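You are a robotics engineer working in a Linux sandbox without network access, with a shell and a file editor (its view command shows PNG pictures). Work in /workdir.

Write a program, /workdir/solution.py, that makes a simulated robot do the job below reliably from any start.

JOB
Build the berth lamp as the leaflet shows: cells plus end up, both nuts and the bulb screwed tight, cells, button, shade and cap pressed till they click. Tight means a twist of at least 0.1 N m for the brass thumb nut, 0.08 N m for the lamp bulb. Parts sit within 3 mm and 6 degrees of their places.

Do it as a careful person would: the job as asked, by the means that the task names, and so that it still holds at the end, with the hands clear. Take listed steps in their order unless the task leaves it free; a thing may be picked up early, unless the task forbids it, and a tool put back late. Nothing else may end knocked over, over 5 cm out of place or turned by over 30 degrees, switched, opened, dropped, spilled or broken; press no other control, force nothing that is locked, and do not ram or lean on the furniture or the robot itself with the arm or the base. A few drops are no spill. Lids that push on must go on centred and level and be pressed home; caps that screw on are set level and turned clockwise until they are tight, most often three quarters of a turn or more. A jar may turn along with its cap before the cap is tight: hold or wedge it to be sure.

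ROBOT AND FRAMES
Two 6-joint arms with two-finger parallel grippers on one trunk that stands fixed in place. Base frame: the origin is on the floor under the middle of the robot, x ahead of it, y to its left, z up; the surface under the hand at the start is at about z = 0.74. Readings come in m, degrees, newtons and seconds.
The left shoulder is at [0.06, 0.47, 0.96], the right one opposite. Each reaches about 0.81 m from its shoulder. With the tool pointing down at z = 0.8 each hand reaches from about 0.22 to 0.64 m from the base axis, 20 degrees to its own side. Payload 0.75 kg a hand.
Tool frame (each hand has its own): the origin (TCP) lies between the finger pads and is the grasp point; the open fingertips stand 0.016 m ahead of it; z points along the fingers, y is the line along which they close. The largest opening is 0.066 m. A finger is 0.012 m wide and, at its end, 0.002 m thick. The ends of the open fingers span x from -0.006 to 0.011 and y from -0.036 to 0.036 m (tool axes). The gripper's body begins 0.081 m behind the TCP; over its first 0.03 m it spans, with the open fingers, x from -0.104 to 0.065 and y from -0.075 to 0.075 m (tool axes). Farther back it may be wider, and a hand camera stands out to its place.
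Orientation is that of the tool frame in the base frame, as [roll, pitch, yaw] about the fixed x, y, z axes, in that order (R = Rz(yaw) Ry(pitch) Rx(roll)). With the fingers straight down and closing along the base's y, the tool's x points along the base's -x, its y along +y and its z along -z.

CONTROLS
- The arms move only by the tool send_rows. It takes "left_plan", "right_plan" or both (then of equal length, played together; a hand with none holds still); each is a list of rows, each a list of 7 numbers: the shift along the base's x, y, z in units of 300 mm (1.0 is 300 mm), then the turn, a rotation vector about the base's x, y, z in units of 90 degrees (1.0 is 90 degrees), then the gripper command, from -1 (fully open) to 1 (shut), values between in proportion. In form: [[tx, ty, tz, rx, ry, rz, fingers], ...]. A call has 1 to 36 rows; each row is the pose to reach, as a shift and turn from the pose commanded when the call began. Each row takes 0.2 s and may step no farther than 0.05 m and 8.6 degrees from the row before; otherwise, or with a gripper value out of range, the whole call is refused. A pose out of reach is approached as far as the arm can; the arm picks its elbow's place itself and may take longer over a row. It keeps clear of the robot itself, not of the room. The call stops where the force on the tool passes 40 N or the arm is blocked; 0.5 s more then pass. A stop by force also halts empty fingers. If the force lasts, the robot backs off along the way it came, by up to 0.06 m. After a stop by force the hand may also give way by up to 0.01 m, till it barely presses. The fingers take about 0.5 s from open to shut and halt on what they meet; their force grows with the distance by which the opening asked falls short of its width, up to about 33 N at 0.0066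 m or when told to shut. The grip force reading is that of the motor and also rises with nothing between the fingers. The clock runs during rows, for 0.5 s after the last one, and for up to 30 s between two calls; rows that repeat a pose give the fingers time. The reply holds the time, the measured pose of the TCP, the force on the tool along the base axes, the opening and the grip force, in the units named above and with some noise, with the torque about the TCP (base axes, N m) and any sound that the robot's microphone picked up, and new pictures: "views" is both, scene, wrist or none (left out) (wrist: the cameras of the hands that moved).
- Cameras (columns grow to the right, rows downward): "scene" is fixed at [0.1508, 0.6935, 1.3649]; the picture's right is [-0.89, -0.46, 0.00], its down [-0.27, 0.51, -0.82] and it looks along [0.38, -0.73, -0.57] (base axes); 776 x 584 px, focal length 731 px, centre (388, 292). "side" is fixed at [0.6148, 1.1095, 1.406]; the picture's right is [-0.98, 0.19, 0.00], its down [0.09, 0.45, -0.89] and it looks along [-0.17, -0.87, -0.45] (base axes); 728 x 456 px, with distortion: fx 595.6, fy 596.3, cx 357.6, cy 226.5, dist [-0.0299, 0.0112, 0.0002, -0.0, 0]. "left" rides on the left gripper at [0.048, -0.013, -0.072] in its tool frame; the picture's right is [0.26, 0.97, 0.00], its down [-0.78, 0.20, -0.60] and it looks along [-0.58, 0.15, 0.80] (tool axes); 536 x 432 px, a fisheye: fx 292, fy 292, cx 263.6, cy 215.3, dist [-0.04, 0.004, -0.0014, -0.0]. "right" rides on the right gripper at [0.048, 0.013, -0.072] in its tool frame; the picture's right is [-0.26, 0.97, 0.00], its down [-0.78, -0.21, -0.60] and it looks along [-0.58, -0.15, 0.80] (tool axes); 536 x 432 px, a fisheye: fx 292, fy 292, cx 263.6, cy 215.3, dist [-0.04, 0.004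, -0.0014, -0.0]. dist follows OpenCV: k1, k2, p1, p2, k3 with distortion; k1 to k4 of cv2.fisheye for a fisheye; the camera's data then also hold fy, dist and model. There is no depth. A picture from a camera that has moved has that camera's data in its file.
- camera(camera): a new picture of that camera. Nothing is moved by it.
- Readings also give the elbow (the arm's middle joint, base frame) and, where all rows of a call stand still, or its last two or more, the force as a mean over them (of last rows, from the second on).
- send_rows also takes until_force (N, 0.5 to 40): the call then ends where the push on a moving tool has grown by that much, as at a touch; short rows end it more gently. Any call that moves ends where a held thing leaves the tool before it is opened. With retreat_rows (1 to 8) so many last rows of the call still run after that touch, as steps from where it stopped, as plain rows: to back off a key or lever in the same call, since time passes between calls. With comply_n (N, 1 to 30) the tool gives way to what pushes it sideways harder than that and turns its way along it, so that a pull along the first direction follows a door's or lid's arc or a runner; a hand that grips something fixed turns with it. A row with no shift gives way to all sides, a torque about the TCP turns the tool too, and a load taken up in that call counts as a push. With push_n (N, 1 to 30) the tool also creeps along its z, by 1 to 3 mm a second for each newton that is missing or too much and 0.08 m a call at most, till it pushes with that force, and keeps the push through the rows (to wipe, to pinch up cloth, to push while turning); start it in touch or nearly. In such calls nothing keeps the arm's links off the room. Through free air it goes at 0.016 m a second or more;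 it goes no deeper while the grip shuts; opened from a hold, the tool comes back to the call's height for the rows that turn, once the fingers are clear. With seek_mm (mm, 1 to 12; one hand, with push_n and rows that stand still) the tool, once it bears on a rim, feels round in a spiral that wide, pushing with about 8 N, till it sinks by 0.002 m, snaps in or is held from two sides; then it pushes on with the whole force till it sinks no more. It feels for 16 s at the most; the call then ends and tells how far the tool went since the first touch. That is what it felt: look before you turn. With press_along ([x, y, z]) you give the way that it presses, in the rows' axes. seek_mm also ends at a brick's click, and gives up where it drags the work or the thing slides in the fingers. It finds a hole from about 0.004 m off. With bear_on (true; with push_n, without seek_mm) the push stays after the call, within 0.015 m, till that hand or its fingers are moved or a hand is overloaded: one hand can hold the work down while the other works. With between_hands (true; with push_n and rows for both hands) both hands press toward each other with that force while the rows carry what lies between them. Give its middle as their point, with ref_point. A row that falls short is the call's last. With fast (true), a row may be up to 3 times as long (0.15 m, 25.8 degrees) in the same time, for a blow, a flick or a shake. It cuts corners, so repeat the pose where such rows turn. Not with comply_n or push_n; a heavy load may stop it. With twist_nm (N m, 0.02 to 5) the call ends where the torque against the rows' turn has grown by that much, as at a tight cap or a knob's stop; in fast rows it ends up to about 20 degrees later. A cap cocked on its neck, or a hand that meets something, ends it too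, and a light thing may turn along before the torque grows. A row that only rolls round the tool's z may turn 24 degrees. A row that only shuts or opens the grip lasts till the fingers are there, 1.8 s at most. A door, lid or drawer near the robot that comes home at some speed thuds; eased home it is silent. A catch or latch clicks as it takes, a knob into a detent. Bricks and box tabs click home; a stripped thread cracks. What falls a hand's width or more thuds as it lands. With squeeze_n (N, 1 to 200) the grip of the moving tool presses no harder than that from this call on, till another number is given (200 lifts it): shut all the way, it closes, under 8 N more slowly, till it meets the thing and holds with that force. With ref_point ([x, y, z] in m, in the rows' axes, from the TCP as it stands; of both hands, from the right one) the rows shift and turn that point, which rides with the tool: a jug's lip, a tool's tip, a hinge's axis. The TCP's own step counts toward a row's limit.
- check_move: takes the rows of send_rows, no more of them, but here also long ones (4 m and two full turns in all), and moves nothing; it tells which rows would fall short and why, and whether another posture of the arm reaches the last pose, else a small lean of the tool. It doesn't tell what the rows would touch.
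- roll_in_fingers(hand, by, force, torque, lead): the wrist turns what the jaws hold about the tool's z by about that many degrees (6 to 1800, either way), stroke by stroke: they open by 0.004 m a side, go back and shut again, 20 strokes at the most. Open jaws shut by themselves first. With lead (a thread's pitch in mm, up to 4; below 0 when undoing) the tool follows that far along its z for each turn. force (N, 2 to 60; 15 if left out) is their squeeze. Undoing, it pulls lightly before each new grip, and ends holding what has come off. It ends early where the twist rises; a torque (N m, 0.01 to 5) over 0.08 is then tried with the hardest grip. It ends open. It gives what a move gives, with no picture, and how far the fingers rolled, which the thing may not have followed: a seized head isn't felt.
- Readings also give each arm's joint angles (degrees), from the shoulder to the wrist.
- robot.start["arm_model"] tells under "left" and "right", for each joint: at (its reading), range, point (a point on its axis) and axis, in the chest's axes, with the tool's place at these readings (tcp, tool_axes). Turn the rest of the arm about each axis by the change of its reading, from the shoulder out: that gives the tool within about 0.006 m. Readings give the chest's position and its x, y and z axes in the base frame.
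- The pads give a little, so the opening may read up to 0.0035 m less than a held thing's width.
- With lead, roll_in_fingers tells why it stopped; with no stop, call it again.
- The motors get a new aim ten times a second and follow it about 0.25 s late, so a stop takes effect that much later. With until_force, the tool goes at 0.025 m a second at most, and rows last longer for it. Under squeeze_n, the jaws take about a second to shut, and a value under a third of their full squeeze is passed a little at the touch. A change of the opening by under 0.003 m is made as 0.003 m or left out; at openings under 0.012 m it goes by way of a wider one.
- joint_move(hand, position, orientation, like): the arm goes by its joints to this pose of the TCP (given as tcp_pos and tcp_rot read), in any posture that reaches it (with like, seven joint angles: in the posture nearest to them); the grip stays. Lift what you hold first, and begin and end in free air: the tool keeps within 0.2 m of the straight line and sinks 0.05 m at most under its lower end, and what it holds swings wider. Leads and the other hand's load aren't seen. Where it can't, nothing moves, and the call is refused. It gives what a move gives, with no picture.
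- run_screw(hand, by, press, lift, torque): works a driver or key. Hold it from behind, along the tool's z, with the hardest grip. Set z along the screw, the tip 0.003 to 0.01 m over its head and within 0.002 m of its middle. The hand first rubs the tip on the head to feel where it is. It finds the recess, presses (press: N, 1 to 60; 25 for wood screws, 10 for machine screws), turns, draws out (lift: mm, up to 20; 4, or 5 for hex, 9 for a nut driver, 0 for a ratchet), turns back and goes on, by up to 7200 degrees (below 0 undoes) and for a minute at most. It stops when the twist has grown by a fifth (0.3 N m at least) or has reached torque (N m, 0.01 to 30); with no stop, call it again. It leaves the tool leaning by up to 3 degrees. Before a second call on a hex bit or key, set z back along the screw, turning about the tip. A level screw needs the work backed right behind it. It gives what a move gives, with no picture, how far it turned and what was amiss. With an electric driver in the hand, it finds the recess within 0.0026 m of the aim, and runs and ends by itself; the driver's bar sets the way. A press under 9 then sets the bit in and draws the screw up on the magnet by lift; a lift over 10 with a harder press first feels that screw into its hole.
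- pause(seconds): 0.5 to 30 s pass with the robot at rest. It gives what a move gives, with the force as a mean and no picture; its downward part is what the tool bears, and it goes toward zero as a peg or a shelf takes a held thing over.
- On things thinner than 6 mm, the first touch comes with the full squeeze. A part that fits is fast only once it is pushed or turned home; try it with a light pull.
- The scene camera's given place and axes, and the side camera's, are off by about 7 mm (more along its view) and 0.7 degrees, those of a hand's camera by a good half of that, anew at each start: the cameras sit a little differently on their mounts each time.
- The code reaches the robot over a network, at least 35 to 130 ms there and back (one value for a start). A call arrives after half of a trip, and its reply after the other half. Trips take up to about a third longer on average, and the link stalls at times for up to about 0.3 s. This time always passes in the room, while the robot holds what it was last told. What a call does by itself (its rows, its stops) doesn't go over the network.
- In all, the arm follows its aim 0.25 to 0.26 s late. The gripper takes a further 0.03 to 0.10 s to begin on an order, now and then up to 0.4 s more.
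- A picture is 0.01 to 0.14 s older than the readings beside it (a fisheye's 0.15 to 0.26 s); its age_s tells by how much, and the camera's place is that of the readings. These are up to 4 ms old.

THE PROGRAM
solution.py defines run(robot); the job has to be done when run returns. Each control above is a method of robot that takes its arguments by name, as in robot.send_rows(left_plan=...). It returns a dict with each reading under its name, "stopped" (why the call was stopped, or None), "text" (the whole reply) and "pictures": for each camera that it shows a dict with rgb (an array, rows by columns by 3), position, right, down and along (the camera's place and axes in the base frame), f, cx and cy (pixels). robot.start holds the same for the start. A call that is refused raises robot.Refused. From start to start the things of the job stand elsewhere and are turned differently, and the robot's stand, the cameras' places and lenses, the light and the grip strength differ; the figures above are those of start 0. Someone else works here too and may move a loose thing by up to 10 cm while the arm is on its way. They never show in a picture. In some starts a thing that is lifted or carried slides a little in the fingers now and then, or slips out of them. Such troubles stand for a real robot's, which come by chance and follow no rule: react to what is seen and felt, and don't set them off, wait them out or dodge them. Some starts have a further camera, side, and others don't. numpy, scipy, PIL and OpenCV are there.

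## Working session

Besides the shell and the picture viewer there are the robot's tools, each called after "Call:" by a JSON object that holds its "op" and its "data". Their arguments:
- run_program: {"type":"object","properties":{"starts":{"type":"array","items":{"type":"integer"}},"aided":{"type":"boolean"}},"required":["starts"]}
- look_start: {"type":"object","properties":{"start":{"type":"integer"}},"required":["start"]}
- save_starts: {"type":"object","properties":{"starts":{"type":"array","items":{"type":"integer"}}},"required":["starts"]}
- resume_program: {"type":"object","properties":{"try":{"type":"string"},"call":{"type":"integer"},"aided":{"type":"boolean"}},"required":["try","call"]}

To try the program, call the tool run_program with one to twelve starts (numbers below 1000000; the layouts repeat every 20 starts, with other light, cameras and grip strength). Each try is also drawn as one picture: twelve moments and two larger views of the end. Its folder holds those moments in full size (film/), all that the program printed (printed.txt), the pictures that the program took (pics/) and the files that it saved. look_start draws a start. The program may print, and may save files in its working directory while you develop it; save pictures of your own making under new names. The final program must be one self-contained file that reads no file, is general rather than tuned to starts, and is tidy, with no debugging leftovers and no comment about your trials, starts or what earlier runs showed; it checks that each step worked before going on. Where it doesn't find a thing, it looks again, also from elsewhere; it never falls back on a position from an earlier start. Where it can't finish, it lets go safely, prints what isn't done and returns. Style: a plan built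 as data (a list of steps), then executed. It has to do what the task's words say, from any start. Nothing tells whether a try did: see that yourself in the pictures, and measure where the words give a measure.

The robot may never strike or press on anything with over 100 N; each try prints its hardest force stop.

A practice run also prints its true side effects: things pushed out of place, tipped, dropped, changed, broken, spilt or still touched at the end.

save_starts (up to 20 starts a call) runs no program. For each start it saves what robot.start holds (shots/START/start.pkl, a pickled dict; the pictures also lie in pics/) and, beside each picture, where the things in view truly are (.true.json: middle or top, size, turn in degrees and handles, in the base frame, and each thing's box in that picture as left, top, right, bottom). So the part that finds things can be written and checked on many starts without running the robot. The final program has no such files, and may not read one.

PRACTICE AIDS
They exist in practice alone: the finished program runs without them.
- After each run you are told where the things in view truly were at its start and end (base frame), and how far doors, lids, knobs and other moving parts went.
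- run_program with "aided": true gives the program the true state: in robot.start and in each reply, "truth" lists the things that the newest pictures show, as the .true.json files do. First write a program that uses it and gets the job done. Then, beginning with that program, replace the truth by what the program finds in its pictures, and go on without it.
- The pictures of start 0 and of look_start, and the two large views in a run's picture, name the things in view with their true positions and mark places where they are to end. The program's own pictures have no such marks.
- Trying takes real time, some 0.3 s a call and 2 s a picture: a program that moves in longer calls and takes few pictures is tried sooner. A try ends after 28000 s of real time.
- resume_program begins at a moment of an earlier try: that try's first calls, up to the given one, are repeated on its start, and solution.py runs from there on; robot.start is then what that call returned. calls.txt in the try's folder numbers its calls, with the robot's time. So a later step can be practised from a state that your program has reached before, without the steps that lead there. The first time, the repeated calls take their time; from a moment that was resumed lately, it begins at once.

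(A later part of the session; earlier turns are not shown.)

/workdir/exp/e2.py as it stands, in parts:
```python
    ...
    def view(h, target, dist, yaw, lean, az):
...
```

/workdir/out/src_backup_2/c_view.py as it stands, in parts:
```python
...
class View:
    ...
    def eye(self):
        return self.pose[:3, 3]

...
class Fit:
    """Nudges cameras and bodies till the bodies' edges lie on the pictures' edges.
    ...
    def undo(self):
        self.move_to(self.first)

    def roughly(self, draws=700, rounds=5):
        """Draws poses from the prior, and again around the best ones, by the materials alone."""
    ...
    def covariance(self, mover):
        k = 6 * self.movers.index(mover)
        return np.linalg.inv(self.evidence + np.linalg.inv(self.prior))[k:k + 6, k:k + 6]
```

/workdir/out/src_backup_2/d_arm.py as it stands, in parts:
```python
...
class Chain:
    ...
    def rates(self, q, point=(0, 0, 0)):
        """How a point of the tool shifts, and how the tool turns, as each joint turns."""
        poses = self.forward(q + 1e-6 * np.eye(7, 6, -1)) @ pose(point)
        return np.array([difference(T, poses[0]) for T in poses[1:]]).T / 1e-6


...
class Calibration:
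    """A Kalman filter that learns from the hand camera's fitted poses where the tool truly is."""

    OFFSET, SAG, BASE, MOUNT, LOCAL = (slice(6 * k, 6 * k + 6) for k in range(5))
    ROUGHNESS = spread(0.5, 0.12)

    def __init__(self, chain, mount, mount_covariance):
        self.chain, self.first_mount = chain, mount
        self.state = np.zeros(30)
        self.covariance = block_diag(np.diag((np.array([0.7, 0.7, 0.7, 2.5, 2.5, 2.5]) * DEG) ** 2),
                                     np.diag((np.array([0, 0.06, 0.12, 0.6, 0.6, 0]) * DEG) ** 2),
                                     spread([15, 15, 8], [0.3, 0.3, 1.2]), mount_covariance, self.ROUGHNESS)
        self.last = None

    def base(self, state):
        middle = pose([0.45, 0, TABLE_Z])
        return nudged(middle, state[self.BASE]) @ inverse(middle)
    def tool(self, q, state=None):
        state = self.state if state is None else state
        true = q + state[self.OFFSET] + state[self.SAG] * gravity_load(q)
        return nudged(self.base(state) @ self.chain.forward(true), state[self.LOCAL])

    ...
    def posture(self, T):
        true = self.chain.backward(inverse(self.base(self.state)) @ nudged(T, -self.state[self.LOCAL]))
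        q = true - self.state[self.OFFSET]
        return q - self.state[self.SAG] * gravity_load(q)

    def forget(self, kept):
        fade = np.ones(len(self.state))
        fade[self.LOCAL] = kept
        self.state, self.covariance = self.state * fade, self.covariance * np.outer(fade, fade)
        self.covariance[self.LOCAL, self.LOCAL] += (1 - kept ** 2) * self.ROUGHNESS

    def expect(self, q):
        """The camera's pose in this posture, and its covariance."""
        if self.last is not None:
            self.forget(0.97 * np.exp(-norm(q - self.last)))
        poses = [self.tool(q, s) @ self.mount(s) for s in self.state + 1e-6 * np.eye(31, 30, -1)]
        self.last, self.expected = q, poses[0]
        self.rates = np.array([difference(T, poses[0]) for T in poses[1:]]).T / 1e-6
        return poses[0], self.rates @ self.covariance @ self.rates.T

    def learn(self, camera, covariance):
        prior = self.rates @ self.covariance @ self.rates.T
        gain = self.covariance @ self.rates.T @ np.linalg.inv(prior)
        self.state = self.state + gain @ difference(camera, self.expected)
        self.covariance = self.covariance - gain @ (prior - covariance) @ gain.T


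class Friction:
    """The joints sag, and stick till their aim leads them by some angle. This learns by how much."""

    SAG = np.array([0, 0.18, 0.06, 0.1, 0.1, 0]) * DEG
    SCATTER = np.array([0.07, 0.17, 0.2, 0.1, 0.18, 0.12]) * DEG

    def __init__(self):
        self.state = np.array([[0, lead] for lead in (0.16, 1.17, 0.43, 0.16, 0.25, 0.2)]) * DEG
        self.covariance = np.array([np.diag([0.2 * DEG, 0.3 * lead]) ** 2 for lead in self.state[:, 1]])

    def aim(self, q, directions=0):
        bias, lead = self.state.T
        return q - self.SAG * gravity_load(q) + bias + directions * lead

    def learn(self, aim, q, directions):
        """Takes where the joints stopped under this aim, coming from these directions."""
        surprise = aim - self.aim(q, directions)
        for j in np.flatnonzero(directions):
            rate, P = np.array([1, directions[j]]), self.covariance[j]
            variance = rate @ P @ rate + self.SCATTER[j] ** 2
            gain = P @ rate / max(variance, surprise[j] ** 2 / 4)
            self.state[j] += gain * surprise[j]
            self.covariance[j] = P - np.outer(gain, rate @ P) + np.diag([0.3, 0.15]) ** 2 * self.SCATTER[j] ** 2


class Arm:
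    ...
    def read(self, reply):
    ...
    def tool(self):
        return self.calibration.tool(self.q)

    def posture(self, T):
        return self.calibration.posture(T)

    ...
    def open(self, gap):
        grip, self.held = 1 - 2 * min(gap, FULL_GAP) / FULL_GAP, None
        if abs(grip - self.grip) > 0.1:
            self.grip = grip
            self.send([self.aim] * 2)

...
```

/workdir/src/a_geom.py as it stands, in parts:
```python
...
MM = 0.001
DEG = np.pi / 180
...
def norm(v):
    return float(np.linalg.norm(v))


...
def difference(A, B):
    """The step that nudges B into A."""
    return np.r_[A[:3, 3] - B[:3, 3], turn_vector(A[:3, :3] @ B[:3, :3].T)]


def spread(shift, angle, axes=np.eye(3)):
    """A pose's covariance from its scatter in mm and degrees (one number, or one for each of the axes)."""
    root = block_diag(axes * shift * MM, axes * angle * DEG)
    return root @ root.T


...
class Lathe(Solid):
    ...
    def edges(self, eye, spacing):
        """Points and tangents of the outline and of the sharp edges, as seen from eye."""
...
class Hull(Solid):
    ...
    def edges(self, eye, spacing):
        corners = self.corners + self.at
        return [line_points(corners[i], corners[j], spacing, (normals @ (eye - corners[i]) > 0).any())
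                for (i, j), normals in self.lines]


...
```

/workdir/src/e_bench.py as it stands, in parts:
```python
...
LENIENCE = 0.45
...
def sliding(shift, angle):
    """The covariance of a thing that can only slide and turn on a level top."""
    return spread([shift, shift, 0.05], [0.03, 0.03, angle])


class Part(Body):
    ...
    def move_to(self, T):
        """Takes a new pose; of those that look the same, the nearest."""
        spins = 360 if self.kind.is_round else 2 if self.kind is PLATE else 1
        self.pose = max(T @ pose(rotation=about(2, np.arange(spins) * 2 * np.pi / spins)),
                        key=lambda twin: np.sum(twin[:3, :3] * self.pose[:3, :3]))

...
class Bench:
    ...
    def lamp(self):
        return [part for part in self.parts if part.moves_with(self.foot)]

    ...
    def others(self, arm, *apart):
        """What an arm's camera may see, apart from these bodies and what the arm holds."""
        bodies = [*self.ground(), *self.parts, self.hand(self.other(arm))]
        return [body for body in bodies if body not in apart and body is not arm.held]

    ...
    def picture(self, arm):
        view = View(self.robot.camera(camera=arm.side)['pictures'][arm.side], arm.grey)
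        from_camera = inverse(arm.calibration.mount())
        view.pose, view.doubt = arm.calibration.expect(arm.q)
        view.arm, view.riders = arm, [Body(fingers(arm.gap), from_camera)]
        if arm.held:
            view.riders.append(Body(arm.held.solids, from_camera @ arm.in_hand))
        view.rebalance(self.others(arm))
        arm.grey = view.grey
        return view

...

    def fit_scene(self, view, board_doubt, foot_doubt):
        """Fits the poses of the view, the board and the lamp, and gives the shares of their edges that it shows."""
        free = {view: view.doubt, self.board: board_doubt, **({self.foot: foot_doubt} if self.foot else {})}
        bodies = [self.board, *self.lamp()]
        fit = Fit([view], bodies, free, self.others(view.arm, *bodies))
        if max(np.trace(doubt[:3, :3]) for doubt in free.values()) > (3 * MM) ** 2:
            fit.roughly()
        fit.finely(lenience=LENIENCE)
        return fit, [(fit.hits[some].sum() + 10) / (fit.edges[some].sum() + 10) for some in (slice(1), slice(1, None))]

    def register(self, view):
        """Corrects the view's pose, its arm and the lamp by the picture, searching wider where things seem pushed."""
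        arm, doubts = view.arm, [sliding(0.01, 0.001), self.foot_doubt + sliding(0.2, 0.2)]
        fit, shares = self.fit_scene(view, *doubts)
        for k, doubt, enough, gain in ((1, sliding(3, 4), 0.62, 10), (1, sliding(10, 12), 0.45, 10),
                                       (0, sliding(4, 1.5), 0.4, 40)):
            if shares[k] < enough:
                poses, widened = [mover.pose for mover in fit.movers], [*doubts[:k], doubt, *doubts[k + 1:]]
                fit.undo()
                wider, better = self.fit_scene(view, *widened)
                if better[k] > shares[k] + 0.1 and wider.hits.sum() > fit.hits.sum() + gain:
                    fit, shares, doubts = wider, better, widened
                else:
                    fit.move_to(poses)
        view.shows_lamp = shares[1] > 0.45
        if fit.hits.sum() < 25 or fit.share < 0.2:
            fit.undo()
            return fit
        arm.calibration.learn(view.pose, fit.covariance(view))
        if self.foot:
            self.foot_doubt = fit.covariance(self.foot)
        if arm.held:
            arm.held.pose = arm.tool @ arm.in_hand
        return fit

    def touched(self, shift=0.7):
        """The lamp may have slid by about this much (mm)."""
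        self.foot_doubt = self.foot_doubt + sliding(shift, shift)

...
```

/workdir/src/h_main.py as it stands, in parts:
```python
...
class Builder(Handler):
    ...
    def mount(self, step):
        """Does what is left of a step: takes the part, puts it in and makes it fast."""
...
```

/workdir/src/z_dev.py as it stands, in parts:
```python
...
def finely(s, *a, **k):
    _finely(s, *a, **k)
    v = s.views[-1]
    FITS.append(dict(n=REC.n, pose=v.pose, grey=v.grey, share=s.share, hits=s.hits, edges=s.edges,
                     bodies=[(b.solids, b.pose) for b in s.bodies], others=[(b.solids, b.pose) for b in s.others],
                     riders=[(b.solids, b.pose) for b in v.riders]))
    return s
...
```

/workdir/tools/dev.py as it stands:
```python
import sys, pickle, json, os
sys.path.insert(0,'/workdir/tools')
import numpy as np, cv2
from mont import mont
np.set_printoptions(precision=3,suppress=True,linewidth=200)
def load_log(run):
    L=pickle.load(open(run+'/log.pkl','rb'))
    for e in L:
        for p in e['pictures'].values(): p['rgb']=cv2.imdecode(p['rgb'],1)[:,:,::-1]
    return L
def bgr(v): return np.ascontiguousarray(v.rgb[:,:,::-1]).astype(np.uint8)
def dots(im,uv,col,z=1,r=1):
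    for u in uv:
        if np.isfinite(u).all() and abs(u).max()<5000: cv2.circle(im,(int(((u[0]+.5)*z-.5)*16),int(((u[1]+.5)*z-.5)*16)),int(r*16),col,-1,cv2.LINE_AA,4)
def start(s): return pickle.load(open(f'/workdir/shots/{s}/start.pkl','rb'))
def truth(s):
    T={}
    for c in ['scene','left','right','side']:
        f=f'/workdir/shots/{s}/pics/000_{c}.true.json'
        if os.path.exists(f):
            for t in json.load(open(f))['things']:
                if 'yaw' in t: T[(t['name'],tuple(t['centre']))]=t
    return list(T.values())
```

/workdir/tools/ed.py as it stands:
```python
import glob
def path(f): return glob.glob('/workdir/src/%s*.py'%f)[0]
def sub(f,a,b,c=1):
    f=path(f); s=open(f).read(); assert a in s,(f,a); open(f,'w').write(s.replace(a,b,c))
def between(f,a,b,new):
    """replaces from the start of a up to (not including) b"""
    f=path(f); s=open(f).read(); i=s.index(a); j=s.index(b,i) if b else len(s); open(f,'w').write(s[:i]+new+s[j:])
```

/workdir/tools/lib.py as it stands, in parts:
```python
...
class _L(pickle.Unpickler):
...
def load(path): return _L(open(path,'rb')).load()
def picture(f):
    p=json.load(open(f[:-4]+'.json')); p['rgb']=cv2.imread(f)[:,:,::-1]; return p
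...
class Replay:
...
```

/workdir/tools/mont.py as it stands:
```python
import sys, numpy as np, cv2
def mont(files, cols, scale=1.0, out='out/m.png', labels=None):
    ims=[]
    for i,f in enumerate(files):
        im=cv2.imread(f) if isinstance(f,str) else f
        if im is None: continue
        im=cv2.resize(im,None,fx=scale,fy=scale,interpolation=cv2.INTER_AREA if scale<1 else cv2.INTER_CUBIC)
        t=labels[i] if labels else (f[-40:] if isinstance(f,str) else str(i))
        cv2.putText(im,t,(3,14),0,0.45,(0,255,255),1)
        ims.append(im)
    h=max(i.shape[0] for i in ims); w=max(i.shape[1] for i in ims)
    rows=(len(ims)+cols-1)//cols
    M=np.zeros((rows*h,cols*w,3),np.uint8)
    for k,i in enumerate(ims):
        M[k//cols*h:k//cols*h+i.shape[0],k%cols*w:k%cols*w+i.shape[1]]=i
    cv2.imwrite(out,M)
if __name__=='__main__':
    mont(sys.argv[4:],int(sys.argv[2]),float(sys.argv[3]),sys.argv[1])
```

```bash
cd /workdir; export OPENBLAS_NUM_THREADS=1; cat > /tmp/o.py <<'E'
exec(open('/workdir/tools/lib.py').read())
import io,time
for run in sorted(glob.glob('runs/02[578]_start*')+glob.glob('runs/030_start*')):
    LK=load(run+'/looks.pkl'); ns=[n for n in sorted(LK) if n>12]
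    get=lambda n:_L(io.BytesIO(LK[n][0])).load()
    a=get(ns[0])
    print(run[5:],[ (difference(get(n).board.pose,a.board.pose)/U)[[0,1,5]].round(1).tolist() for n in (ns[1],ns[4],ns[-1])],[(x.calibration.state[12:18]/U).round(1).tolist() for x in get(ns[-1]).arms])
E
python /tmp/o.py
```

```text
025_start14 [[0.0, 0.0, 0.0], [-0.0, -0.0, -0.0], [-2.4, 2.6, -0.4]] [[-10.6, 7.9, 1.6, 0.3, -0.4, -0.3], [1.0, 13.0, 3.0, 0.0, -0.4, 0.1]]
025_start15 [[0.0, 0.0, 0.0], [0.0, 0.0, -0.0], [-6.3, -4.3, -0.7]] [[-4.0, -14.3, 2.3, 0.1, -0.1, -1.0], [2.0, -11.5, 1.4, -0.0, 0.2, -0.3]]
025_start16 [[0.0, 0.0, 0.0], [0.0, 0.0, -0.0], [-1.9, 3.4, -0.1]] [[9.5, -6.9, 0.1, 0.0, 0.4, 0.1], [15.5, -10.2, 3.3, 0.3, -0.2, -0.1]]
025_start17 [[0.0, 0.0, 0.0], [-0.0, -0.0, 0.0], [-2.5, 1.7, -0.1]] [[7.5, 8.4, 1.7, -0.0, 0.0, 0.2], [-2.2, 10.7, 3.3, -0.3, -0.7, 0.6]]
025_start18 [[0.0, 0.0, 0.0], [0.0, 0.0, -0.0], [-0.6, -0.3, 0.0]] [[-2.3, 0.3, 0.8, 0.5, 0.1, -0.2], [-12.5, -0.3, 0.4, -0.0, 0.2, -0.2]]
025_start19 [[0.0, 0.0, 0.0], [-0.0, -0.0, 0.0], [0.0, 0.0, -0.0]] [[4.4, 15.8, 2.0, 0.2, -0.3, 0.4], [3.1, 11.1, -0.3, -0.1, 0.0, 0.0]]
027_start45 [[0.0, 0.0, 0.0], [0.0, -0.0, 0.0], [0.0, 0.0, 0.0]] [[5.3, -0.2, 0.6, 0.1, 0.0, -0.3], [10.6, 4.0, 4.0, -0.1, -0.4, 0.1]]
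027_start48 [[0.0, 0.0, 0.0], [0.0, 0.0, -0.0], [-0.0, -0.0, -0.0]] [[-5.1, 2.5, -0.9, 0.2, -0.2, -0.1], [9.1, 5.6, 1.9, -0.1, -0.5, 0.4]]
027_start50 [[0.0, 0.0, 0.0], [-0.0, 0.0, -0.0], [-0.0, 0.0, 0.0]] [[7.0, -5.5, -2.4, 0.3, -0.0, -0.4], [5.4, 1.8, -3.4, -0.2, 0.2, 0.3]]
027_start52 [[0.0, 0.0, 0.0], [-0.0, 0.0, -0.0], [-0.0, 0.0, -0.0]] [[16.0, -13.7, 1.3, 0.1, 0.1, -0.7], [18.7, -12.2, 2.2, 0.1, -0.1, -0.3]]
027_start55 [[0.0, 0.0, 0.0], [0.0, -0.0, -0.0], [-2.4, 0.0, 0.0]] [[-14.8, 1.0, 3.5, 0.1, -0.0, -0.8], [-5.8, 2.9, 1.9, 0.1, -0.0, -0.5]]
027_start59 [[0.0, 0.0, 0.0], [-0.0, 0.0, 0.0], [-0.0, 0.0, 0.0]] [[16.9, -0.8, 0.2, 0.1, -0.2, 0.4], [13.6, -4.1, -1.2, -0.1, 0.0, 0.1]]
028_start61 [[0.0, 0.0, 0.0], [-0.0, 0.0, 0.0], [0.0, 0.0, 0.0]] [[7.6, 2.9, -2.1, 0.5, -0.2, -0.0], [-3.5, 2.8, 1.1, 0.1, 0.1, 0.0]]
028_start62 [[0.0, 0.0, 0.0], [0.0, 0.0, -0.0], [-0.7, 0.6, 0.1]] [[-16.9, -7.0, 1.8, 0.1, -0.2, 0.0], [-24.3, -6.4, 0.1, 0.0, 0.0, -0.0]]
028_start63 [[0.0, 0.0, 0.0], [0.0, 0.0, -0.0], [-2.0, 4.8, -0.5]] [[2.0, -8.8, 1.0, -0.0, -0.0, 0.1], [9.2, -10.9, 0.8, -0.0, -0.2, -0.1]]
028_start66 [[0.0, 0.0, 0.0], [0.0, 0.0, 0.0], [-0.0, 0.0, 0.0]] [[-8.8, 15.6, 1.8, -0.2, 0.2, 0.7], [-2.3, 12.6, -0.4, -0.3, -0.0, 0.5]]
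028_start71 [[0.0, 0.0, 0.0], [-0.0, 0.0, 0.0], [0.0, -0.0, -0.0]] [[14.7, 15.1, 2.2, 0.1, -0.4, 0.7], [5.1, 9.9, -0.9, -0.1, -0.1, 0.3]]
028_start75 [[0.0, 0.0, 0.0], [0.0, 0.0, -0.0], [-3.3, -0.0, -0.1]] [[-1.5, -1.7, 1.9, 0.1, -0.3, -0.6], [10.4, 1.6, 2.8, -0.0, -0.3, 0.1]]
028_start76 [[0.0, 0.0, 0.0], [-0.0, 0.0, 0.0], [0.0, 0.0, -0.0]] [[17.8, 1.9, -2.5, 0.1, 0.2, -0.3], [23.5, -1.1, 3.7, 0.2, -0.3, -0.4]]
028_start79 [[0.0, 0.0, 0.0], [-0.0, 0.0, -0.0], [-0.0, 0.0, 0.0]] [[18.5, 2.1, 0.3, 0.2, -0.1, 0.8], [17.2, -2.0, -1.5, -0.1, 0.1, 0.6]]
030_start60 [[0.0, 0.0, 0.0], [0.0, -0.0, -0.0], [1.2, 4.1, 0.9]] [[13.0, 12.4, 0.8, -0.0, 2.1, 0.8], [-0.1, 16.0, -1.7, -0.0, 0.2, 1.4]]
030_start64 [[0.0, 0.0, 0.0], [0.0, -0.0, 0.0], [-0.0, 0.0, 0.0]] [[-11.4, 13.0, -3.2, 0.3, 0.2, -0.7], [-1.1, 11.6, 1.9, 0.0, -0.3, -0.9]]
030_start67 [[0.0, 0.0, 0.0], [0.0, 0.0, -0.0], [1.8, 0.4, -0.1]] [[-0.2, -12.7, 0.7, -0.0, -0.0, -0.2], [-4.1, -4.1, 3.6, -0.2, -0.6, 0.6]]
030_start69 [[0.0, 0.0, 0.0], [0.0, 0.0, 0.0], [-0.0, 0.0, 0.0]] [[-1.1, -10.4, -3.2, 0.4, 0.2, -0.7], [7.0, -5.1, 4.2, 0.2, -0.4, -0.2]]
030_start73 [[0.0, 0.0, 0.0], [0.0, -0.0, -0.0], [-1.9, 3.3, -0.2]] [[-3.4, -5.9, -1.9, 0.1, 0.3, -0.8], [-5.6, 2.0, -1.1, -0.1, 0.1, -0.2]]
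030_start74 [[0.0, 0.0, 0.0], [0.0, 0.0, -0.0], [-0.0, -0.0, -0.0]] [[1.4, -7.1, 2.1, 0.3, -0.4, -0.0], [13.6, -1.0, -0.2, -0.3, -0.3, 0.7]]
030_start77 [[0.0, 0.0, 0.0], [-0.0, 0.0, 0.0], [0.0, 0.0, -0.0]] [[23.6, 4.2, -1.9, 0.1, 0.1, 0.3], [15.1, 8.6, 4.0, -0.3, -0.8, 1.1]]
030_start78 [[0.0, 0.0, 0.0], [0.0, 0.0, -0.0], [-2.9, 3.6, -0.3]] [[-5.0, 2.2, 3.7, 0.1, -0.2, -0.2], [-15.0, -0.4, 1.5, -0.2, -0.2, -0.3]]
030_start83 [[0.0, 0.0, 0.0], [0.0, 0.0, -0.0], [0.0, -0.0, -0.0]] [[-13.1, 3.8, 1.1, 0.0, 0.0, -0.2], [-5.7, -0.3, 2.2, -0.0, -0.3, -0.7]]
030_start88 [[0.0, 0.0, 0.0], [0.0, 0.0, -0.0], [0.0, 0.0, -0.0]] [[-4.6, -3.7, 1.2, 0.1, -0.2, -0.1], [6.6, -0.8, 3.4, -0.1, -0.4, 0.3]]
030_start90 [[0.0, 0.0, 0.0], [0.0, 0.0, -0.0], [0.0, 0.0, -0.0]] [[16.6, -8.5, -2.9, 0.4, -0.1, -0.5], [13.8, -0.2, -1.2, -0.1, 0.0, 0.4]]
030_start95 [[0.0, 0.0, 0.0], [0.0, 0.0, -0.0], [-3.3, 5.2, -0.3]] [[-2.9, -11.8, 2.1, 0.1, -0.4, -1.1], [2.2, -9.6, 1.2, -0.0, -0.2, -0.6]]
```

```bash
cd /workdir; export OPENBLAS_NUM_THREADS=1; cp -r src out/src_bak_030; cat > /tmp/e.py <<'E'
exec(open('/workdir/tools/ed.py').read())
sub('d','''    ROUGHNESS = spread(0.5, 0.12)
''','''    ROUGHNESS = spread(0.5, 0.12)
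    IGNORANCE = block_diag(np.diag((np.array([0.7, 0.7, 0.7, 2.5, 2.5, 2.5]) * DEG) ** 2),
                           np.diag((np.array([0, 0.06, 0.12, 0.6, 0.6, 0]) * DEG) ** 2),
                           spread([15, 15, 8], [0.3, 0.3, 1.2]), np.zeros((12, 12)))
''')
between('d','        self.covariance = block_diag(np.diag((np.array([0.7','        self.last = None','''        self.covariance = self.IGNORANCE + block_diag(np.zeros((18, 18)), mount_covariance, self.ROUGHNESS)
''')
between('d','    def expect(self, q):','\n\nclass Friction','''    def expect(self, q):
        """The camera's pose in this posture."""
        if self.last is not None:
            self.forget(0.97 * np.exp(-norm(q - self.last)))
        poses = [self.tool(q, s) @ self.mount(s) for s in self.state + 1e-6 * np.eye(31, 30, -1)]
        self.last, self.expected = q, poses[0]
        self.rates = np.array([difference(T, poses[0]) for T in poses[1:]]).T / 1e-6
        return poses[0]

    def doubt(self, anew=False):
        """The covariance of the expected pose; if anew, as though little had been learnt."""
        return self.rates @ (self.covariance + 0.5 * anew * self.IGNORANCE) @ self.rates.T

    def learn(self, camera, covariance, anew):
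        """Takes the camera's fitted pose and its covariance."""
        prior, self.covariance = self.doubt(anew), self.covariance + 0.5 * anew * self.IGNORANCE
        gain = self.covariance @ self.rates.T @ np.linalg.inv(prior)
        self.state = self.state + gain @ difference(camera, self.expected)
        self.covariance = self.covariance - gain @ (prior - covariance) @ gain.T
''')
sub('e','view.pose, view.doubt = arm.calibration.expect(arm.q)','view.pose = arm.calibration.expect(arm.q)')
between('e','    def fit_scene(','        view.shows_lamp =','''    def fit_scene(self, view, board_doubt, foot_doubt, view_doubt):
        """Fits the board, the lamp and the view, and gives the shares that it shows of their edges and of all."""
        free = {view: view_doubt, self.board: board_doubt, **({self.foot: foot_doubt} if self.foot else {})}
        bodies = [self.board, *self.lamp()]
        fit = Fit([view], bodies, free, self.others(view.arm, *bodies))
        for shift, draws in ((15 * MM, 3000), (3 * MM, 700)):
            if max(np.trace(doubt[:3, :3]) for doubt in free.values()) > shift ** 2:
                fit.roughly(draws)
        fit.finely(lenience=LENIENCE)
        return fit, [(fit.hits[some].sum() + 10) / (fit.edges[some].sum() + 10) for some in np.s_[:1, 1:, :]]

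    def register(self, view):
        """Corrects the view's pose, its arm and the lamp by the picture.

        Where that fits badly, it searches wider: the lamp or the board may be pushed, or the arm wrongly learnt.
        """
        arm, usual = view.arm, view.arm.calibration.doubt()
        doubts = [sliding(0.01, 0.001), self.foot_doubt + sliding(0.2, 0.2), usual]
        fit, shares = self.fit_scene(view, *doubts)
        for k, doubt, enough, gain in ((1, sliding(3, 4), 0.62, 10), (1, sliding(10, 12), 0.45, 10),
                                       (0, sliding(4, 1.5), 0.5, 40), (2, arm.calibration.doubt(anew=True), 0.7, 50)):
            if shares[k] < enough:
                poses, widened = [mover.pose for mover in fit.movers], [*doubts[:k], doubt, *doubts[k + 1:]]
                fit.undo()
                wider, better = self.fit_scene(view, *widened)
                if better[k] > shares[k] + 0.1 and wider.hits.sum() > fit.hits.sum() + gain:
                    fit, shares, doubts = wider, better, widened
                else:
                    fit.move_to(poses)
''')
sub('e','arm.calibration.learn(view.pose, fit.covariance(view))','arm.calibration.learn(view.pose, fit.covariance(view), anew=doubts[2] is not usual)')
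E
python /tmp/e.py; grep -n "\.doubt\|expect(" src/*.py
cat > tools/reseq.py <<'E'
# replays the looks of a run in sequence with carried calibration, board and foot
exec(open('/workdir/tools/lib.py').read())
import io,time
_learn=Calibration.learn; ANEW=[]
def learn(s,c,cov,anew): ANEW.append(anew); _learn(s,c,cov,anew)
Calibration.learn=learn
run=sys.argv[1]; upto=int(sys.argv[2]); LK=load(run+'/looks.pkl'); R=Replay(run); cal={}; board=None
for n in [n for n in sorted(LK) if 12<n<upto]:
    b=_L(io.BytesIO(LK[n][0])).load(); side=LK[n][1]; arm=b.arms[side=='right']; R.n=n; b.robot=R
    if side in cal: arm.calibration=cal[side]
    if board is not None: b.board.pose=board
    b.touched(4); ANEW.clear(); t0=arm.tool; t=time.time(); b0=b.board.pose
    f=b.register(b.picture(arm)); cal[side]=arm.calibration; board=b.board.pose
    print(n,side,'%.2f %d'%(f.share,f.hits.sum()),ANEW,difference(arm.tool,t0)/U,'base',(arm.calibration.state[12:18]/U).round(1),'board',(difference(board,b0)/U)[[0,1,5]],'%.1fs'%(time.time()-t))
E
python tools/reseq.py runs/030_start60 140
```

```text
src/d_arm.py:108:    def expect(self, q):
src/d_arm.py:123:        prior, self.covariance = self.doubt(anew), self.covariance + 0.5 * anew * self.IGNORANCE
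src/e_bench.py:168:        view.pose = arm.calibration.expect(arm.q)
src/e_bench.py:203:        arm, usual = view.arm, view.arm.calibration.doubt()
src/e_bench.py:207:                                       (0, sliding(4, 1.5), 0.5, 40), (2, arm.calibration.doubt(anew=True), 0.7, 50)):
13 right 0.62 60 [False] [ 7.21  2.17  1.4   0.69 -1.17  0.16] base [ 2.4  0.2  0.3  0.  -0.   0.1] board [-0. -0. -0.] 0.2s
15 left 0.78 400 [False] [ 2.64  8.16 -1.32 -2.31  0.61  3.16] base [ 6.5 13.7 -0.2 -0.1  0.   0.3] board [-0. -0. -0.] 0.4s
18 right 0.61 281 [False] [ 3.57  6.63  0.38 -1.53 -0.52  0.44] base [ 3.2  9.9  1.4 -0.1  0.   0.2] board [ 0. -0. -0.] 0.7s
21 left 0.83 539 [False] [ 1.06 -1.57  0.43 -0.13 -0.43  0.18] base [ 5.4 12.2  1.4 -0.2  0.2  0.6] board [ 0. -0. -0.] 0.2s
24 right 0.80 488 [False] [-2.23  2.69 -0.02 -0.23 -0.29  0.1 ] base [ 0.  13.1  2.  -0.   0.   0.4] board [0. 0. 0.] 0.2s
26 right 0.81 646 [False] [-0.8   0.13  1.83  0.14  0.24  0.15] base [ 0.3 12.6  1.4  0.   0.   0.8] board [ 0.  0. -0.] 0.2s
29 left 0.76 420 [False] [-0.85 -0.29  0.77 -0.03 -0.13 -0.14] base [ 4.7 11.7  2.8 -0.3  0.1  0.6] board [ 0.  0. -0.] 0.2s
32 left 0.72 105 [False] [ 0.44  0.07  0.15 -0.03  0.03  0.08] base [ 4.9 11.8  3.  -0.3  0.1  0.6] board [-0. -0. -0.] 0.1s
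37 right 0.82 616 [False] [-0.04 -0.08  0.26 -0.06  0.    0.04] base [ 0.4 12.5  1.2 -0.   0.   0.8] board [-0.  0. -0.] 0.1s
41 left 0.76 658 [False] [-0.54 -0.2   0.17  0.01 -0.02  0.02] base [ 4.6 11.8  3.1 -0.3  0.1  0.6] board [ 0.  0. -0.] 0.2s
44 left 0.64 101 [False] [ 0.41  0.43 -0.46  0.07  0.03  0.03] base [ 4.6 12.1  3.6 -0.2  0.1  0.6] board [-0. -0.  0.] 0.3s
49 right 0.81 618 [False] [-0.03  0.13  0.03 -0.02 -0.    0.01] base [ 0.4 12.6  1.2 -0.   0.   0.8] board [ 0. -0.  0.] 0.1s
53 left 0.77 669 [False] [-0.48 -0.03  0.23  0.   -0.05  0.05] base [ 4.4 12.1  3.6 -0.2  0.1  0.6] board [ 0. -0. -0.] 0.2s
56 left 0.78 118 [False] [ 0.69  0.39 -0.19 -0.01 -0.04  0.01] base [ 4.5 12.6  3.7 -0.2  0.1  0.6] board [-0.  0.  0.] 0.1s
63 left 0.66 81 [False] [-0.08 -0.02 -0.04 -0.01  0.01 -0.  ] base [ 4.5 12.5  3.7 -0.2  0.1  0.6] board [ 0.  0. -0.] 0.2s
66 left 0.34 23 [] [-0.18 -0.06  0.06  0.01 -0.   -0.03] base [ 4.5 12.5  3.7 -0.2  0.1  0.6] board [0. 0. 0.] 0.2s
78 right 0.80 517 [False] [ 0.78 -0.39 -2.44  0.1  -0.03  0.02] base [ 0.9 11.7 -1.1 -0.   0.   0.9] board [-0. -0.  0.] 0.1s
80 right 0.80 574 [False] [ 0.08 -0.11 -1.09  0.02 -0.07 -0.  ] base [ 0.8 11.4 -1.5 -0.  -0.   0.9] board [-0. -0. -0.] 0.1s
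101 right 0.88 473 [False] [ 0.32  0.11  0.27  0.   -0.06 -0.04] base [ 1.  11.9 -1.3  0.  -0.   0.9] board [-0. -0.  0.] 0.2s
105 left 0.83 566 [False] [-0.31 -0.3  -0.1  -0.08 -0.09  0.04] base [ 4.3 12.3  3.  -0.2  0.1  0.7] board [ 0.  0. -0.] 0.2s
108 left 0.88 379 [False] [ 0.32  0.18 -0.14  0.14  0.05  0.01] base [ 4.4 12.4  2.8 -0.2  0.1  0.7] board [-0. -0.  0.] 0.1s
113 left 0.75 668 [False] [-0.3   0.05  0.16 -0.06 -0.06  0.02] base [ 4.3 12.3  2.8 -0.2  0.1  0.7] board [ 0. -0. -0.] 0.2s
116 left 0.79 526 [False] [ 0.01  0.1  -0.33  0.03  0.09 -0.03] base [ 4.3 12.4  2.6 -0.2  0.1  0.7] board [ 0. -0. -0.] 0.2s
121 left 0.86 575 [False] [-0.   -0.36  0.23 -0.01 -0.05 -0.03] base [ 4.3 12.3  2.5 -0.2  0.1  0.7] board [ 0.  0. -0.] 0.1s
124 left 0.83 80 [False] [-0.09  0.27  0.05 -0.01  0.02  0.03] base [ 4.2 12.4  2.5 -0.2  0.1  0.7] board [ 0. -0. -0.] 0.1s
131 left 0.84 82 [False] [ 0.01 -0.01  0.15 -0.   -0.02  0.  ] base [ 4.2 12.4  2.5 -0.2  0.1  0.7] board [-0. -0.  0.] 0.1s
134 left 0.89 428 [False] [ 0.23 -0.07 -0.74  0.02 -0.01 -0.07] base [ 4.4 12.3  2.7 -0.2  0.1  0.7] board [0. 0. 0.] 0.1s
136 left 0.90 399 [False] [ 0.03 -0.06 -0.11  0.    0.   -0.03] base [ 4.5 12.3  2.7 -0.2  0.1  0.7] board [0. 0. 0.] 0.1s
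138 left 0.87 377 [False] [0.14 0.01 0.   0.01 0.   0.  ] base [ 4.6 12.2  2.7 -0.2  0.1  0.7] board [-0. -0. -0.] 0.1s
```

```bash
cd /workdir; export OPENBLAS_NUM_THREADS=1; sed -i 's/if 12<n<upto\]/if int(sys.argv[3])<n<upto]/' tools/reseq.py; python tools/reseq.py runs/030_start60 140 16 | grep left; python tools/reseq.py runs/030_start60 200 104 | head
```

```text
21 left 0.64 438 [True] [ -6.35 -10.94  10.16  -1.64  -1.5    1.94] base [27.9  9.4 10.9 -0.1  0.2  0. ] board [ 0. -0. -0.] 0.6s
29 left 0.74 414 [True] [-17.82  -3.02  -9.01  -0.6   -3.18  -2.35] base [ 3.3 13.   1.6 -0.1  0.   0.5] board [ 0.  0. -0.] 0.5s
32 left 0.76 112 [False] [ 1.31  1.83 -1.63  0.72 -0.19  0.56] base [ 3.7 13.8  5.3  0.1  0.   0.4] board [-0. -0.  0.] 0.1s
41 left 0.77 667 [False] [-0.06  0.08 -0.39  0.01 -0.04  0.11] base [ 3.5 14.1  4.5  0.1  0.   0.4] board [ 0. -0. -0.] 0.1s
44 left 0.62 100 [False] [ 0.29  0.56 -0.24  0.15  0.    0.04] base [ 3.5 14.5  5.3  0.2  0.   0.5] board [-0. -0.  0.] 0.2s
53 left 0.77 661 [False] [-0.22  0.15 -0.12 -0.01 -0.04  0.06] base [ 3.3 14.7  5.   0.2  0.   0.5] board [ 0. -0. -0.] 0.1s
56 left 0.74 112 [False] [ 0.67  0.15 -0.38 -0.07 -0.09  0.02] base [ 3.3 15.   4.7  0.1  0.   0.6] board [-0.  0.  0.] 0.1s
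63 left 0.68 80 [False] [-0.08 -0.   -0.04 -0.02  0.02 -0.01] base [ 3.1 14.9  4.7  0.1  0.   0.5] board [ 0.  0. -0.] 0.1s
66 left 0.37 26 [False] [ 0.   -0.09  0.19 -0.02 -0.02  0.  ] base [ 3.  15.1  4.8  0.1  0.   0.5] board [-0. -0. -0.] 0.2s
105 left 0.82 565 [False] [-1.91 -0.17 -1.94 -0.02 -0.    0.  ] base [ 3.2 12.9  2.8 -0.1  0.2  0.8] board [ 0.  0. -0.] 0.1s
108 left 0.87 374 [False] [ 0.32  0.29 -0.23  0.15  0.03 -0.01] base [ 3.  13.   2.  -0.   0.3  0.8] board [-0. -0.  0.] 0.1s
113 left 0.75 671 [False] [-0.16  0.18  0.16 -0.07 -0.11  0.04] base [ 2.8 12.8  1.8 -0.   0.2  0.7] board [ 0. -0. -0.] 0.1s
116 left 0.78 518 [False] [ 0.07  0.07 -0.29  0.01  0.07 -0.05] base [ 2.4 13.   1.1  0.   0.3  0.7] board [ 0.  0. -0.] 0.1s
121 left 0.86 571 [False] [ 0.03 -0.34  0.19 -0.03 -0.08 -0.  ] base [ 2.6 13.   1.   0.   0.2  0.7] board [ 0.  0. -0.] 0.1s
124 left 0.86 83 [False] [-0.25  0.33  0.08  0.    0.04  0.02] base [ 2.5 13.   0.9  0.   0.2  0.7] board [ 0. -0. -0.] 0.1s
131 left 0.84 82 [False] [ 0.02 -0.01  0.13 -0.   -0.02  0.01] base [ 2.4 13.   0.9  0.   0.2  0.7] board [-0. -0.  0.] 0.1s
134 left 0.88 424 [False] [ 0.45 -0.14 -0.93  0.03 -0.02 -0.09] base [ 3.  12.3  1.7 -0.   0.1  0.7] board [-0.  0.  0.] 0.1s
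136 left 0.89 400 [False] [ 0.07 -0.08 -0.1  -0.    0.   -0.03] base [ 3.2 12.3  1.8 -0.   0.1  0.7] board [0. 0. 0.] 0.1s
138 left 0.88 380 [False] [ 0.15 -0.   -0.02  0.01  0.01 -0.  ] base [ 3.4 12.3  1.9 -0.   0.1  0.7] board [-0. -0. -0.] 0.1s
105 left 0.82 564 [True] [-11.78   4.15  -6.76   0.96  -3.92   0.89] base [ 4.4 13.  11.3 -0.6  1.2  1.8] board [ 0. -0. -0.] 0.6s
108 left 0.80 343 [False] [ 0.97  2.56 -1.25  0.94 -0.32  0.6 ] base [ 4.7 14.2  6.8 -0.3  0.7  2. ] board [ 0. -0. -0.] 0.1s
113 left 0.76 681 [False] [-1.81  3.84 -1.61 -0.25 -0.04  0.05] base [ 4.5 13.9  3.  -0.2  0.4  1.1] board [ 0. -0. -0.] 0.1s
116 left 0.79 528 [False] [ 0.15 -0.12  0.21 -0.08  0.01 -0.17] base [ 4.6 14.2  2.8 -0.2  0.4  1.1] board [0. 0. 0.] 0.1s
121 left 0.87 576 [False] [-0.42 -0.24 -0.28  0.06  0.15  0.01] base [ 4.7 14.1  1.8 -0.2  0.4  1.1] board [ 0.  0. -0.] 0.1s
124 left 0.91 86 [False] [ 0.06  0.03  0.14 -0.01  0.01  0.03] base [ 4.7 14.3  1.8 -0.2  0.4  1.1] board [ 0. -0. -0.] 0.1s
131 left 0.82 80 [False] [ 0.03 -0.07  0.17 -0.01 -0.02  0.  ] base [ 4.6 14.3  1.8 -0.2  0.4  1.1] board [-0.  0.  0.] 0.1s
134 left 0.87 418 [False] [-1.25 -0.45 -0.09 -0.16 -0.05 -0.22] base [ 4.8 15.5  1.5 -0.1  0.4  0.9] board [0. 0. 0.] 0.1s
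136 left 0.89 394 [False] [ 0.03 -0.11 -0.04 -0.01 -0.01 -0.03] base [ 4.8 15.4  1.5 -0.1  0.3  0.9] board [0. 0. 0.] 0.1s
138 left 0.88 375 [False] [ 0.11 -0.03  0.01  0.01 -0.    0.  ] base [ 4.8 15.2  1.5 -0.1  0.3  0.9] board [-0.  0. -0.] 0.1s
```

```bash
cd /workdir; export OPENBLAS_NUM_THREADS=1; cat > tools/reall.py <<'E'
# each look of a run, singly: which widenings are adopted
exec(open('/workdir/tools/lib.py').read())
import io,time
_learn=Calibration.learn; ANEW=[]
def learn(s,c,cov,anew): ANEW.append(anew); _learn(s,c,cov,anew)
Calibration.learn=learn
for run in sys.argv[1:]:
    LK=load(run+'/looks.pkl'); R=Replay(run); ns=[n for n in sorted(LK) if n>13]; T=0
    for n in ns:
        b=_L(io.BytesIO(LK[n][0])).load(); side=LK[n][1]; arm=b.arms[side=='right']; R.n=n; b.robot=R
        ANEW.clear(); t0=arm.tool; t=time.time(); b0=b.board.pose
        f=b.register(b.picture(arm)); T+=time.time()-t; d=(difference(b.board.pose,b0)/U)[[0,1,5]]
        if any(ANEW) or norm(d)>0.3: print(' ',n,side,'%.2f'%f.share,f.hits[0],f.edges[0],f.hits[1:].sum(),f.edges[1:].sum(),ANEW,difference(arm.tool,t0)/U,'board',d)
    print(run,len(ns),'looks %.0fs'%T,flush=True)
E
(python tools/reall.py runs/030_start{64,67,73,78,95} > /tmp/a.txt 2>&1 &  python tools/reall.py runs/028_start{63,71,75} runs/027_start{55,48} > /tmp/b.txt 2>&1; wait); cat /tmp/a.txt /tmp/b.txt
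```

```text
  98 left 0.64 179.0 279 0.0 0 [False] [ 0.2   0.03  0.42  0.11 -0.05  0.02] board [-0.   -0.68 -0.24]
  356 left 0.76 134.0 177 0.0 0 [True] [15.53 -5.28 24.42 -0.72 -2.44 -0.72] board [-0.  0.  0.]
  363 left 0.77 135.0 176 0.0 0 [True] [16.35 -5.92 24.78  0.12 -2.25 -0.6 ] board [-0.  0.  0.]
  930 right 0.92 0.0 0 214.0 233 [True] [ 0.22  0.24 -0.47 -0.65 -0.84  0.37] board [ 0.  0. -0.]
  937 right 0.90 0.0 0 208.0 230 [True] [ 0.27  0.13 -0.43 -0.53 -0.75 -0.07] board [ 0.  0. -0.]
runs/030_start64 152 looks 26s
  465 left 0.71 206.0 291 0.0 0 [True] [-7.    2.    5.1   0.39 -1.19  0.61] board [ 0.  0. -0.]
  706 right 0.73 125.0 171 0.0 0 [False] [-0.02  0.01 -0.04  0.   -0.01  0.01] board [ 1.75  0.42 -0.14]
runs/030_start67 125 looks 19s
  932 left 0.83 85.0 99 145.0 178 [False] [ 0.3  -0.8   0.05 -0.04  0.04  0.03] board [-1.92  3.27 -0.17]
  988 right 0.98 105.0 107 0.0 0 [True] [ 2.05  1.12 13.46  0.31 -1.05 -0.19] board [ 0. -0.  0.]
  1000 right 0.81 334.0 423 136.0 155 [True] [ 0.73  0.43  1.92  0.42 -0.09  0.29] board [ 0. -0.  0.]
runs/030_start73 138 looks 21s
  964 left 0.78 83.0 104 152.0 199 [False] [ 0.07 -0.14  0.07 -0.01  0.01  0.  ] board [-2.93  3.56 -0.26]
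  966 right 0.79 232.0 292 0.0 0 [True] [-3.68  4.03  1.57 -0.02  0.12 -0.26] board [ 0. -0.  0.]
  975 right 0.80 246.0 303 0.0 3 [True] [-3.89  2.45  2.12  0.1   0.04 -0.19] board [ 0. -0.  0.]
  978 right 0.79 255.0 322 0.0 0 [True] [-3.81  1.73  4.03  0.06  0.04 -0.18] board [ 0. -0.  0.]
  985 right 0.79 264.0 334 0.0 0 [True] [-4.14  2.02  3.68  0.09  0.18 -0.23] board [ 0. -0.  0.]
  986 left 0.84 93.0 105 148.0 183 [True] [-0.31  1.82  1.43 -0.44 -0.16 -0.17] board [ 0. -0.  0.]
  993 right 0.79 263.0 333 0.0 0 [True] [-4.45  1.32  3.41  0.07  0.15 -0.1 ] board [ 0. -0.  0.]
  994 left 0.79 84.0 103 145.0 186 [False] [-0.03 -0.02  0.07 -0.01  0.   -0.01] board [-1.75  3.48 -0.11]
  1002 right 0.64 319.0 444 105.0 215 [True] [-1.99  7.68  0.   -0.47 -0.16 -0.78] board [ 0.  0. -0.]
runs/030_start78 158 looks 41s
  969 left 0.76 119.0 149 144.0 197 [True] [-0.5  -0.43  0.37 -0.09 -0.39 -0.03] board [ 0. -0. -0.]
  979 left 0.77 111.0 148 156.0 201 [False] [ 0.06 -0.14  0.07 -0.02 -0.01 -0.01] board [-3.29  5.19 -0.26]
  987 right 0.81 340.0 451 183.0 196 [False] [-0.07  0.09 -0.4   0.01 -0.01  0.  ] board [ 3.01 -4.55  0.15]
  1003 right 0.80 112.0 139 47.0 60 [False] [ 0.35  0.07  0.42 -0.03 -0.06  0.04] board [ 1.8  -4.73  0.27]
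  1015 right 0.75 283.0 390 110.0 133 [True] [ 0.36 -1.46  1.07  0.93  0.22  0.86] board [ 0.  0. -0.]
  1017 right 0.77 282.0 385 116.0 135 [True] [ 0.21 -1.01  0.52  0.99  0.18  0.78] board [ 0.  0. -0.]
  1029 right 0.78 279.0 377 125.0 138 [True] [-0.4  -1.07  0.03  0.92 -0.05  0.84] board [ 0. -0.  0.]
runs/030_start95 138 looks 19s
  867 right 0.94 0.0 0 209.0 223 [True] [-0.35  0.11 -0.42 -0.62 -0.73  0.32] board [ 0.  0. -0.]
  931 left 0.85 82.0 88 137.0 171 [False] [ 0.   -0.16  0.09 -0.02  0.01  0.  ] board [-1.78  4.41 -0.41]
  934 left 0.87 83.0 90 142.0 168 [False] [-0.01 -0.03  0.07 -0.01 -0.   -0.  ] board [-1.78  4.53 -0.45]
  942 left 0.86 75.0 83 137.0 163 [False] [ 0.   -0.03  0.06 -0.01 -0.   -0.  ] board [-2.03  4.76 -0.49]
  950 right 0.75 251.0 329 1.0 7 [True] [-1.6   5.91 -0.01  0.04 -0.04 -0.4 ] board [0. 0. 0.]
  959 right 0.61 329.0 445 74.0 213 [False] [-0.03  0.23 -0.33  0.   -0.04 -0.  ] board [ 1.35 -4.35  0.41]
runs/028_start63 144 looks 33s
  315 left 0.78 12.0 27 261.0 321 [True] [-0.54  0.88 -0.83 -0.9  -0.67 -0.12] board [0. 0. 0.]
  938 right 0.97 0.0 0 197.0 204 [True] [-0.34 -0.42 -1.61 -0.64 -0.82  0.13] board [0. 0. 0.]
runs/028_start71 132 looks 26s
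  1014 left 0.75 55.0 74 133.0 177 [False] [ 0.24 -0.29  0.12 -0.04  0.01  0.02] board [-3.27 -0.03 -0.07]
  1028 right 0.72 250.0 337 20.0 40 [True] [-3.4   1.17 -0.71 -0.05 -0.21 -0.11] board [ 0.  0. -0.]
  1029 left 0.83 59.0 79 167.0 194 [True] [ 1.07 -1.07  2.3  -0.05  0.12  0.24] board [0. 0. 0.]
runs/028_start75 148 looks 23s
  27 left 0.79 279.0 326 83.0 130 [True] [-5.62  2.11 -2.56  0.67 -1.46 -0.25] board [-0.  0. -0.]
  61 right 0.74 49.0 119 475.0 591 [True] [-0.42 -0.78  6.72  0.92  2.28  0.2 ] board [ 0. -0.  0.]
  68 right 0.76 38.0 81 426.0 528 [True] [-1.56 -0.63  6.93  0.79  2.39  0.21] board [ 0. -0.  0.]
  79 right 0.76 44.0 150 504.0 573 [True] [ 2.91 -1.95  1.83  0.7   2.12  0.37] board [-0. -0. -0.]
  81 right 0.83 30.0 80 564.0 638 [True] [ 1.48 -0.42  1.75  0.57  2.28  0.31] board [ 0.  0. -0.]
  152 left 0.85 356.0 417 0.0 0 [True] [-1.44 -1.2   2.62  0.6  -0.46  0.18] board [ 0.  0. -0.]
  162 left 0.78 125.0 168 52.0 59 [True] [-1.6  -1.22  2.14  0.43 -1.24  0.1 ] board [ 0.  0. -0.]
  252 left 0.83 253.0 303 0.0 0 [True] [-1.48  0.03  3.24  0.45 -0.64  0.04] board [ 0.  0. -0.]
  1058 left 0.76 56.0 74 151.0 197 [False] [ 0.44 -0.54  0.04 -0.05  0.02  0.  ] board [-2.43  0.    0.01]
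  1060 right 0.72 222.0 309 52.0 72 [False] [-0.07  0.09  0.09 -0.01  0.   -0.01] board [ 2.59 -0.06 -0.08]
runs/027_start55 152 looks 26s
  1007 right 0.71 154.0 218 0.0 0 [True] [-0.58  2.07  3.11 -0.3   0.32 -0.22] board [-0. -0.  0.]
runs/027_start48 138 looks 15s
```

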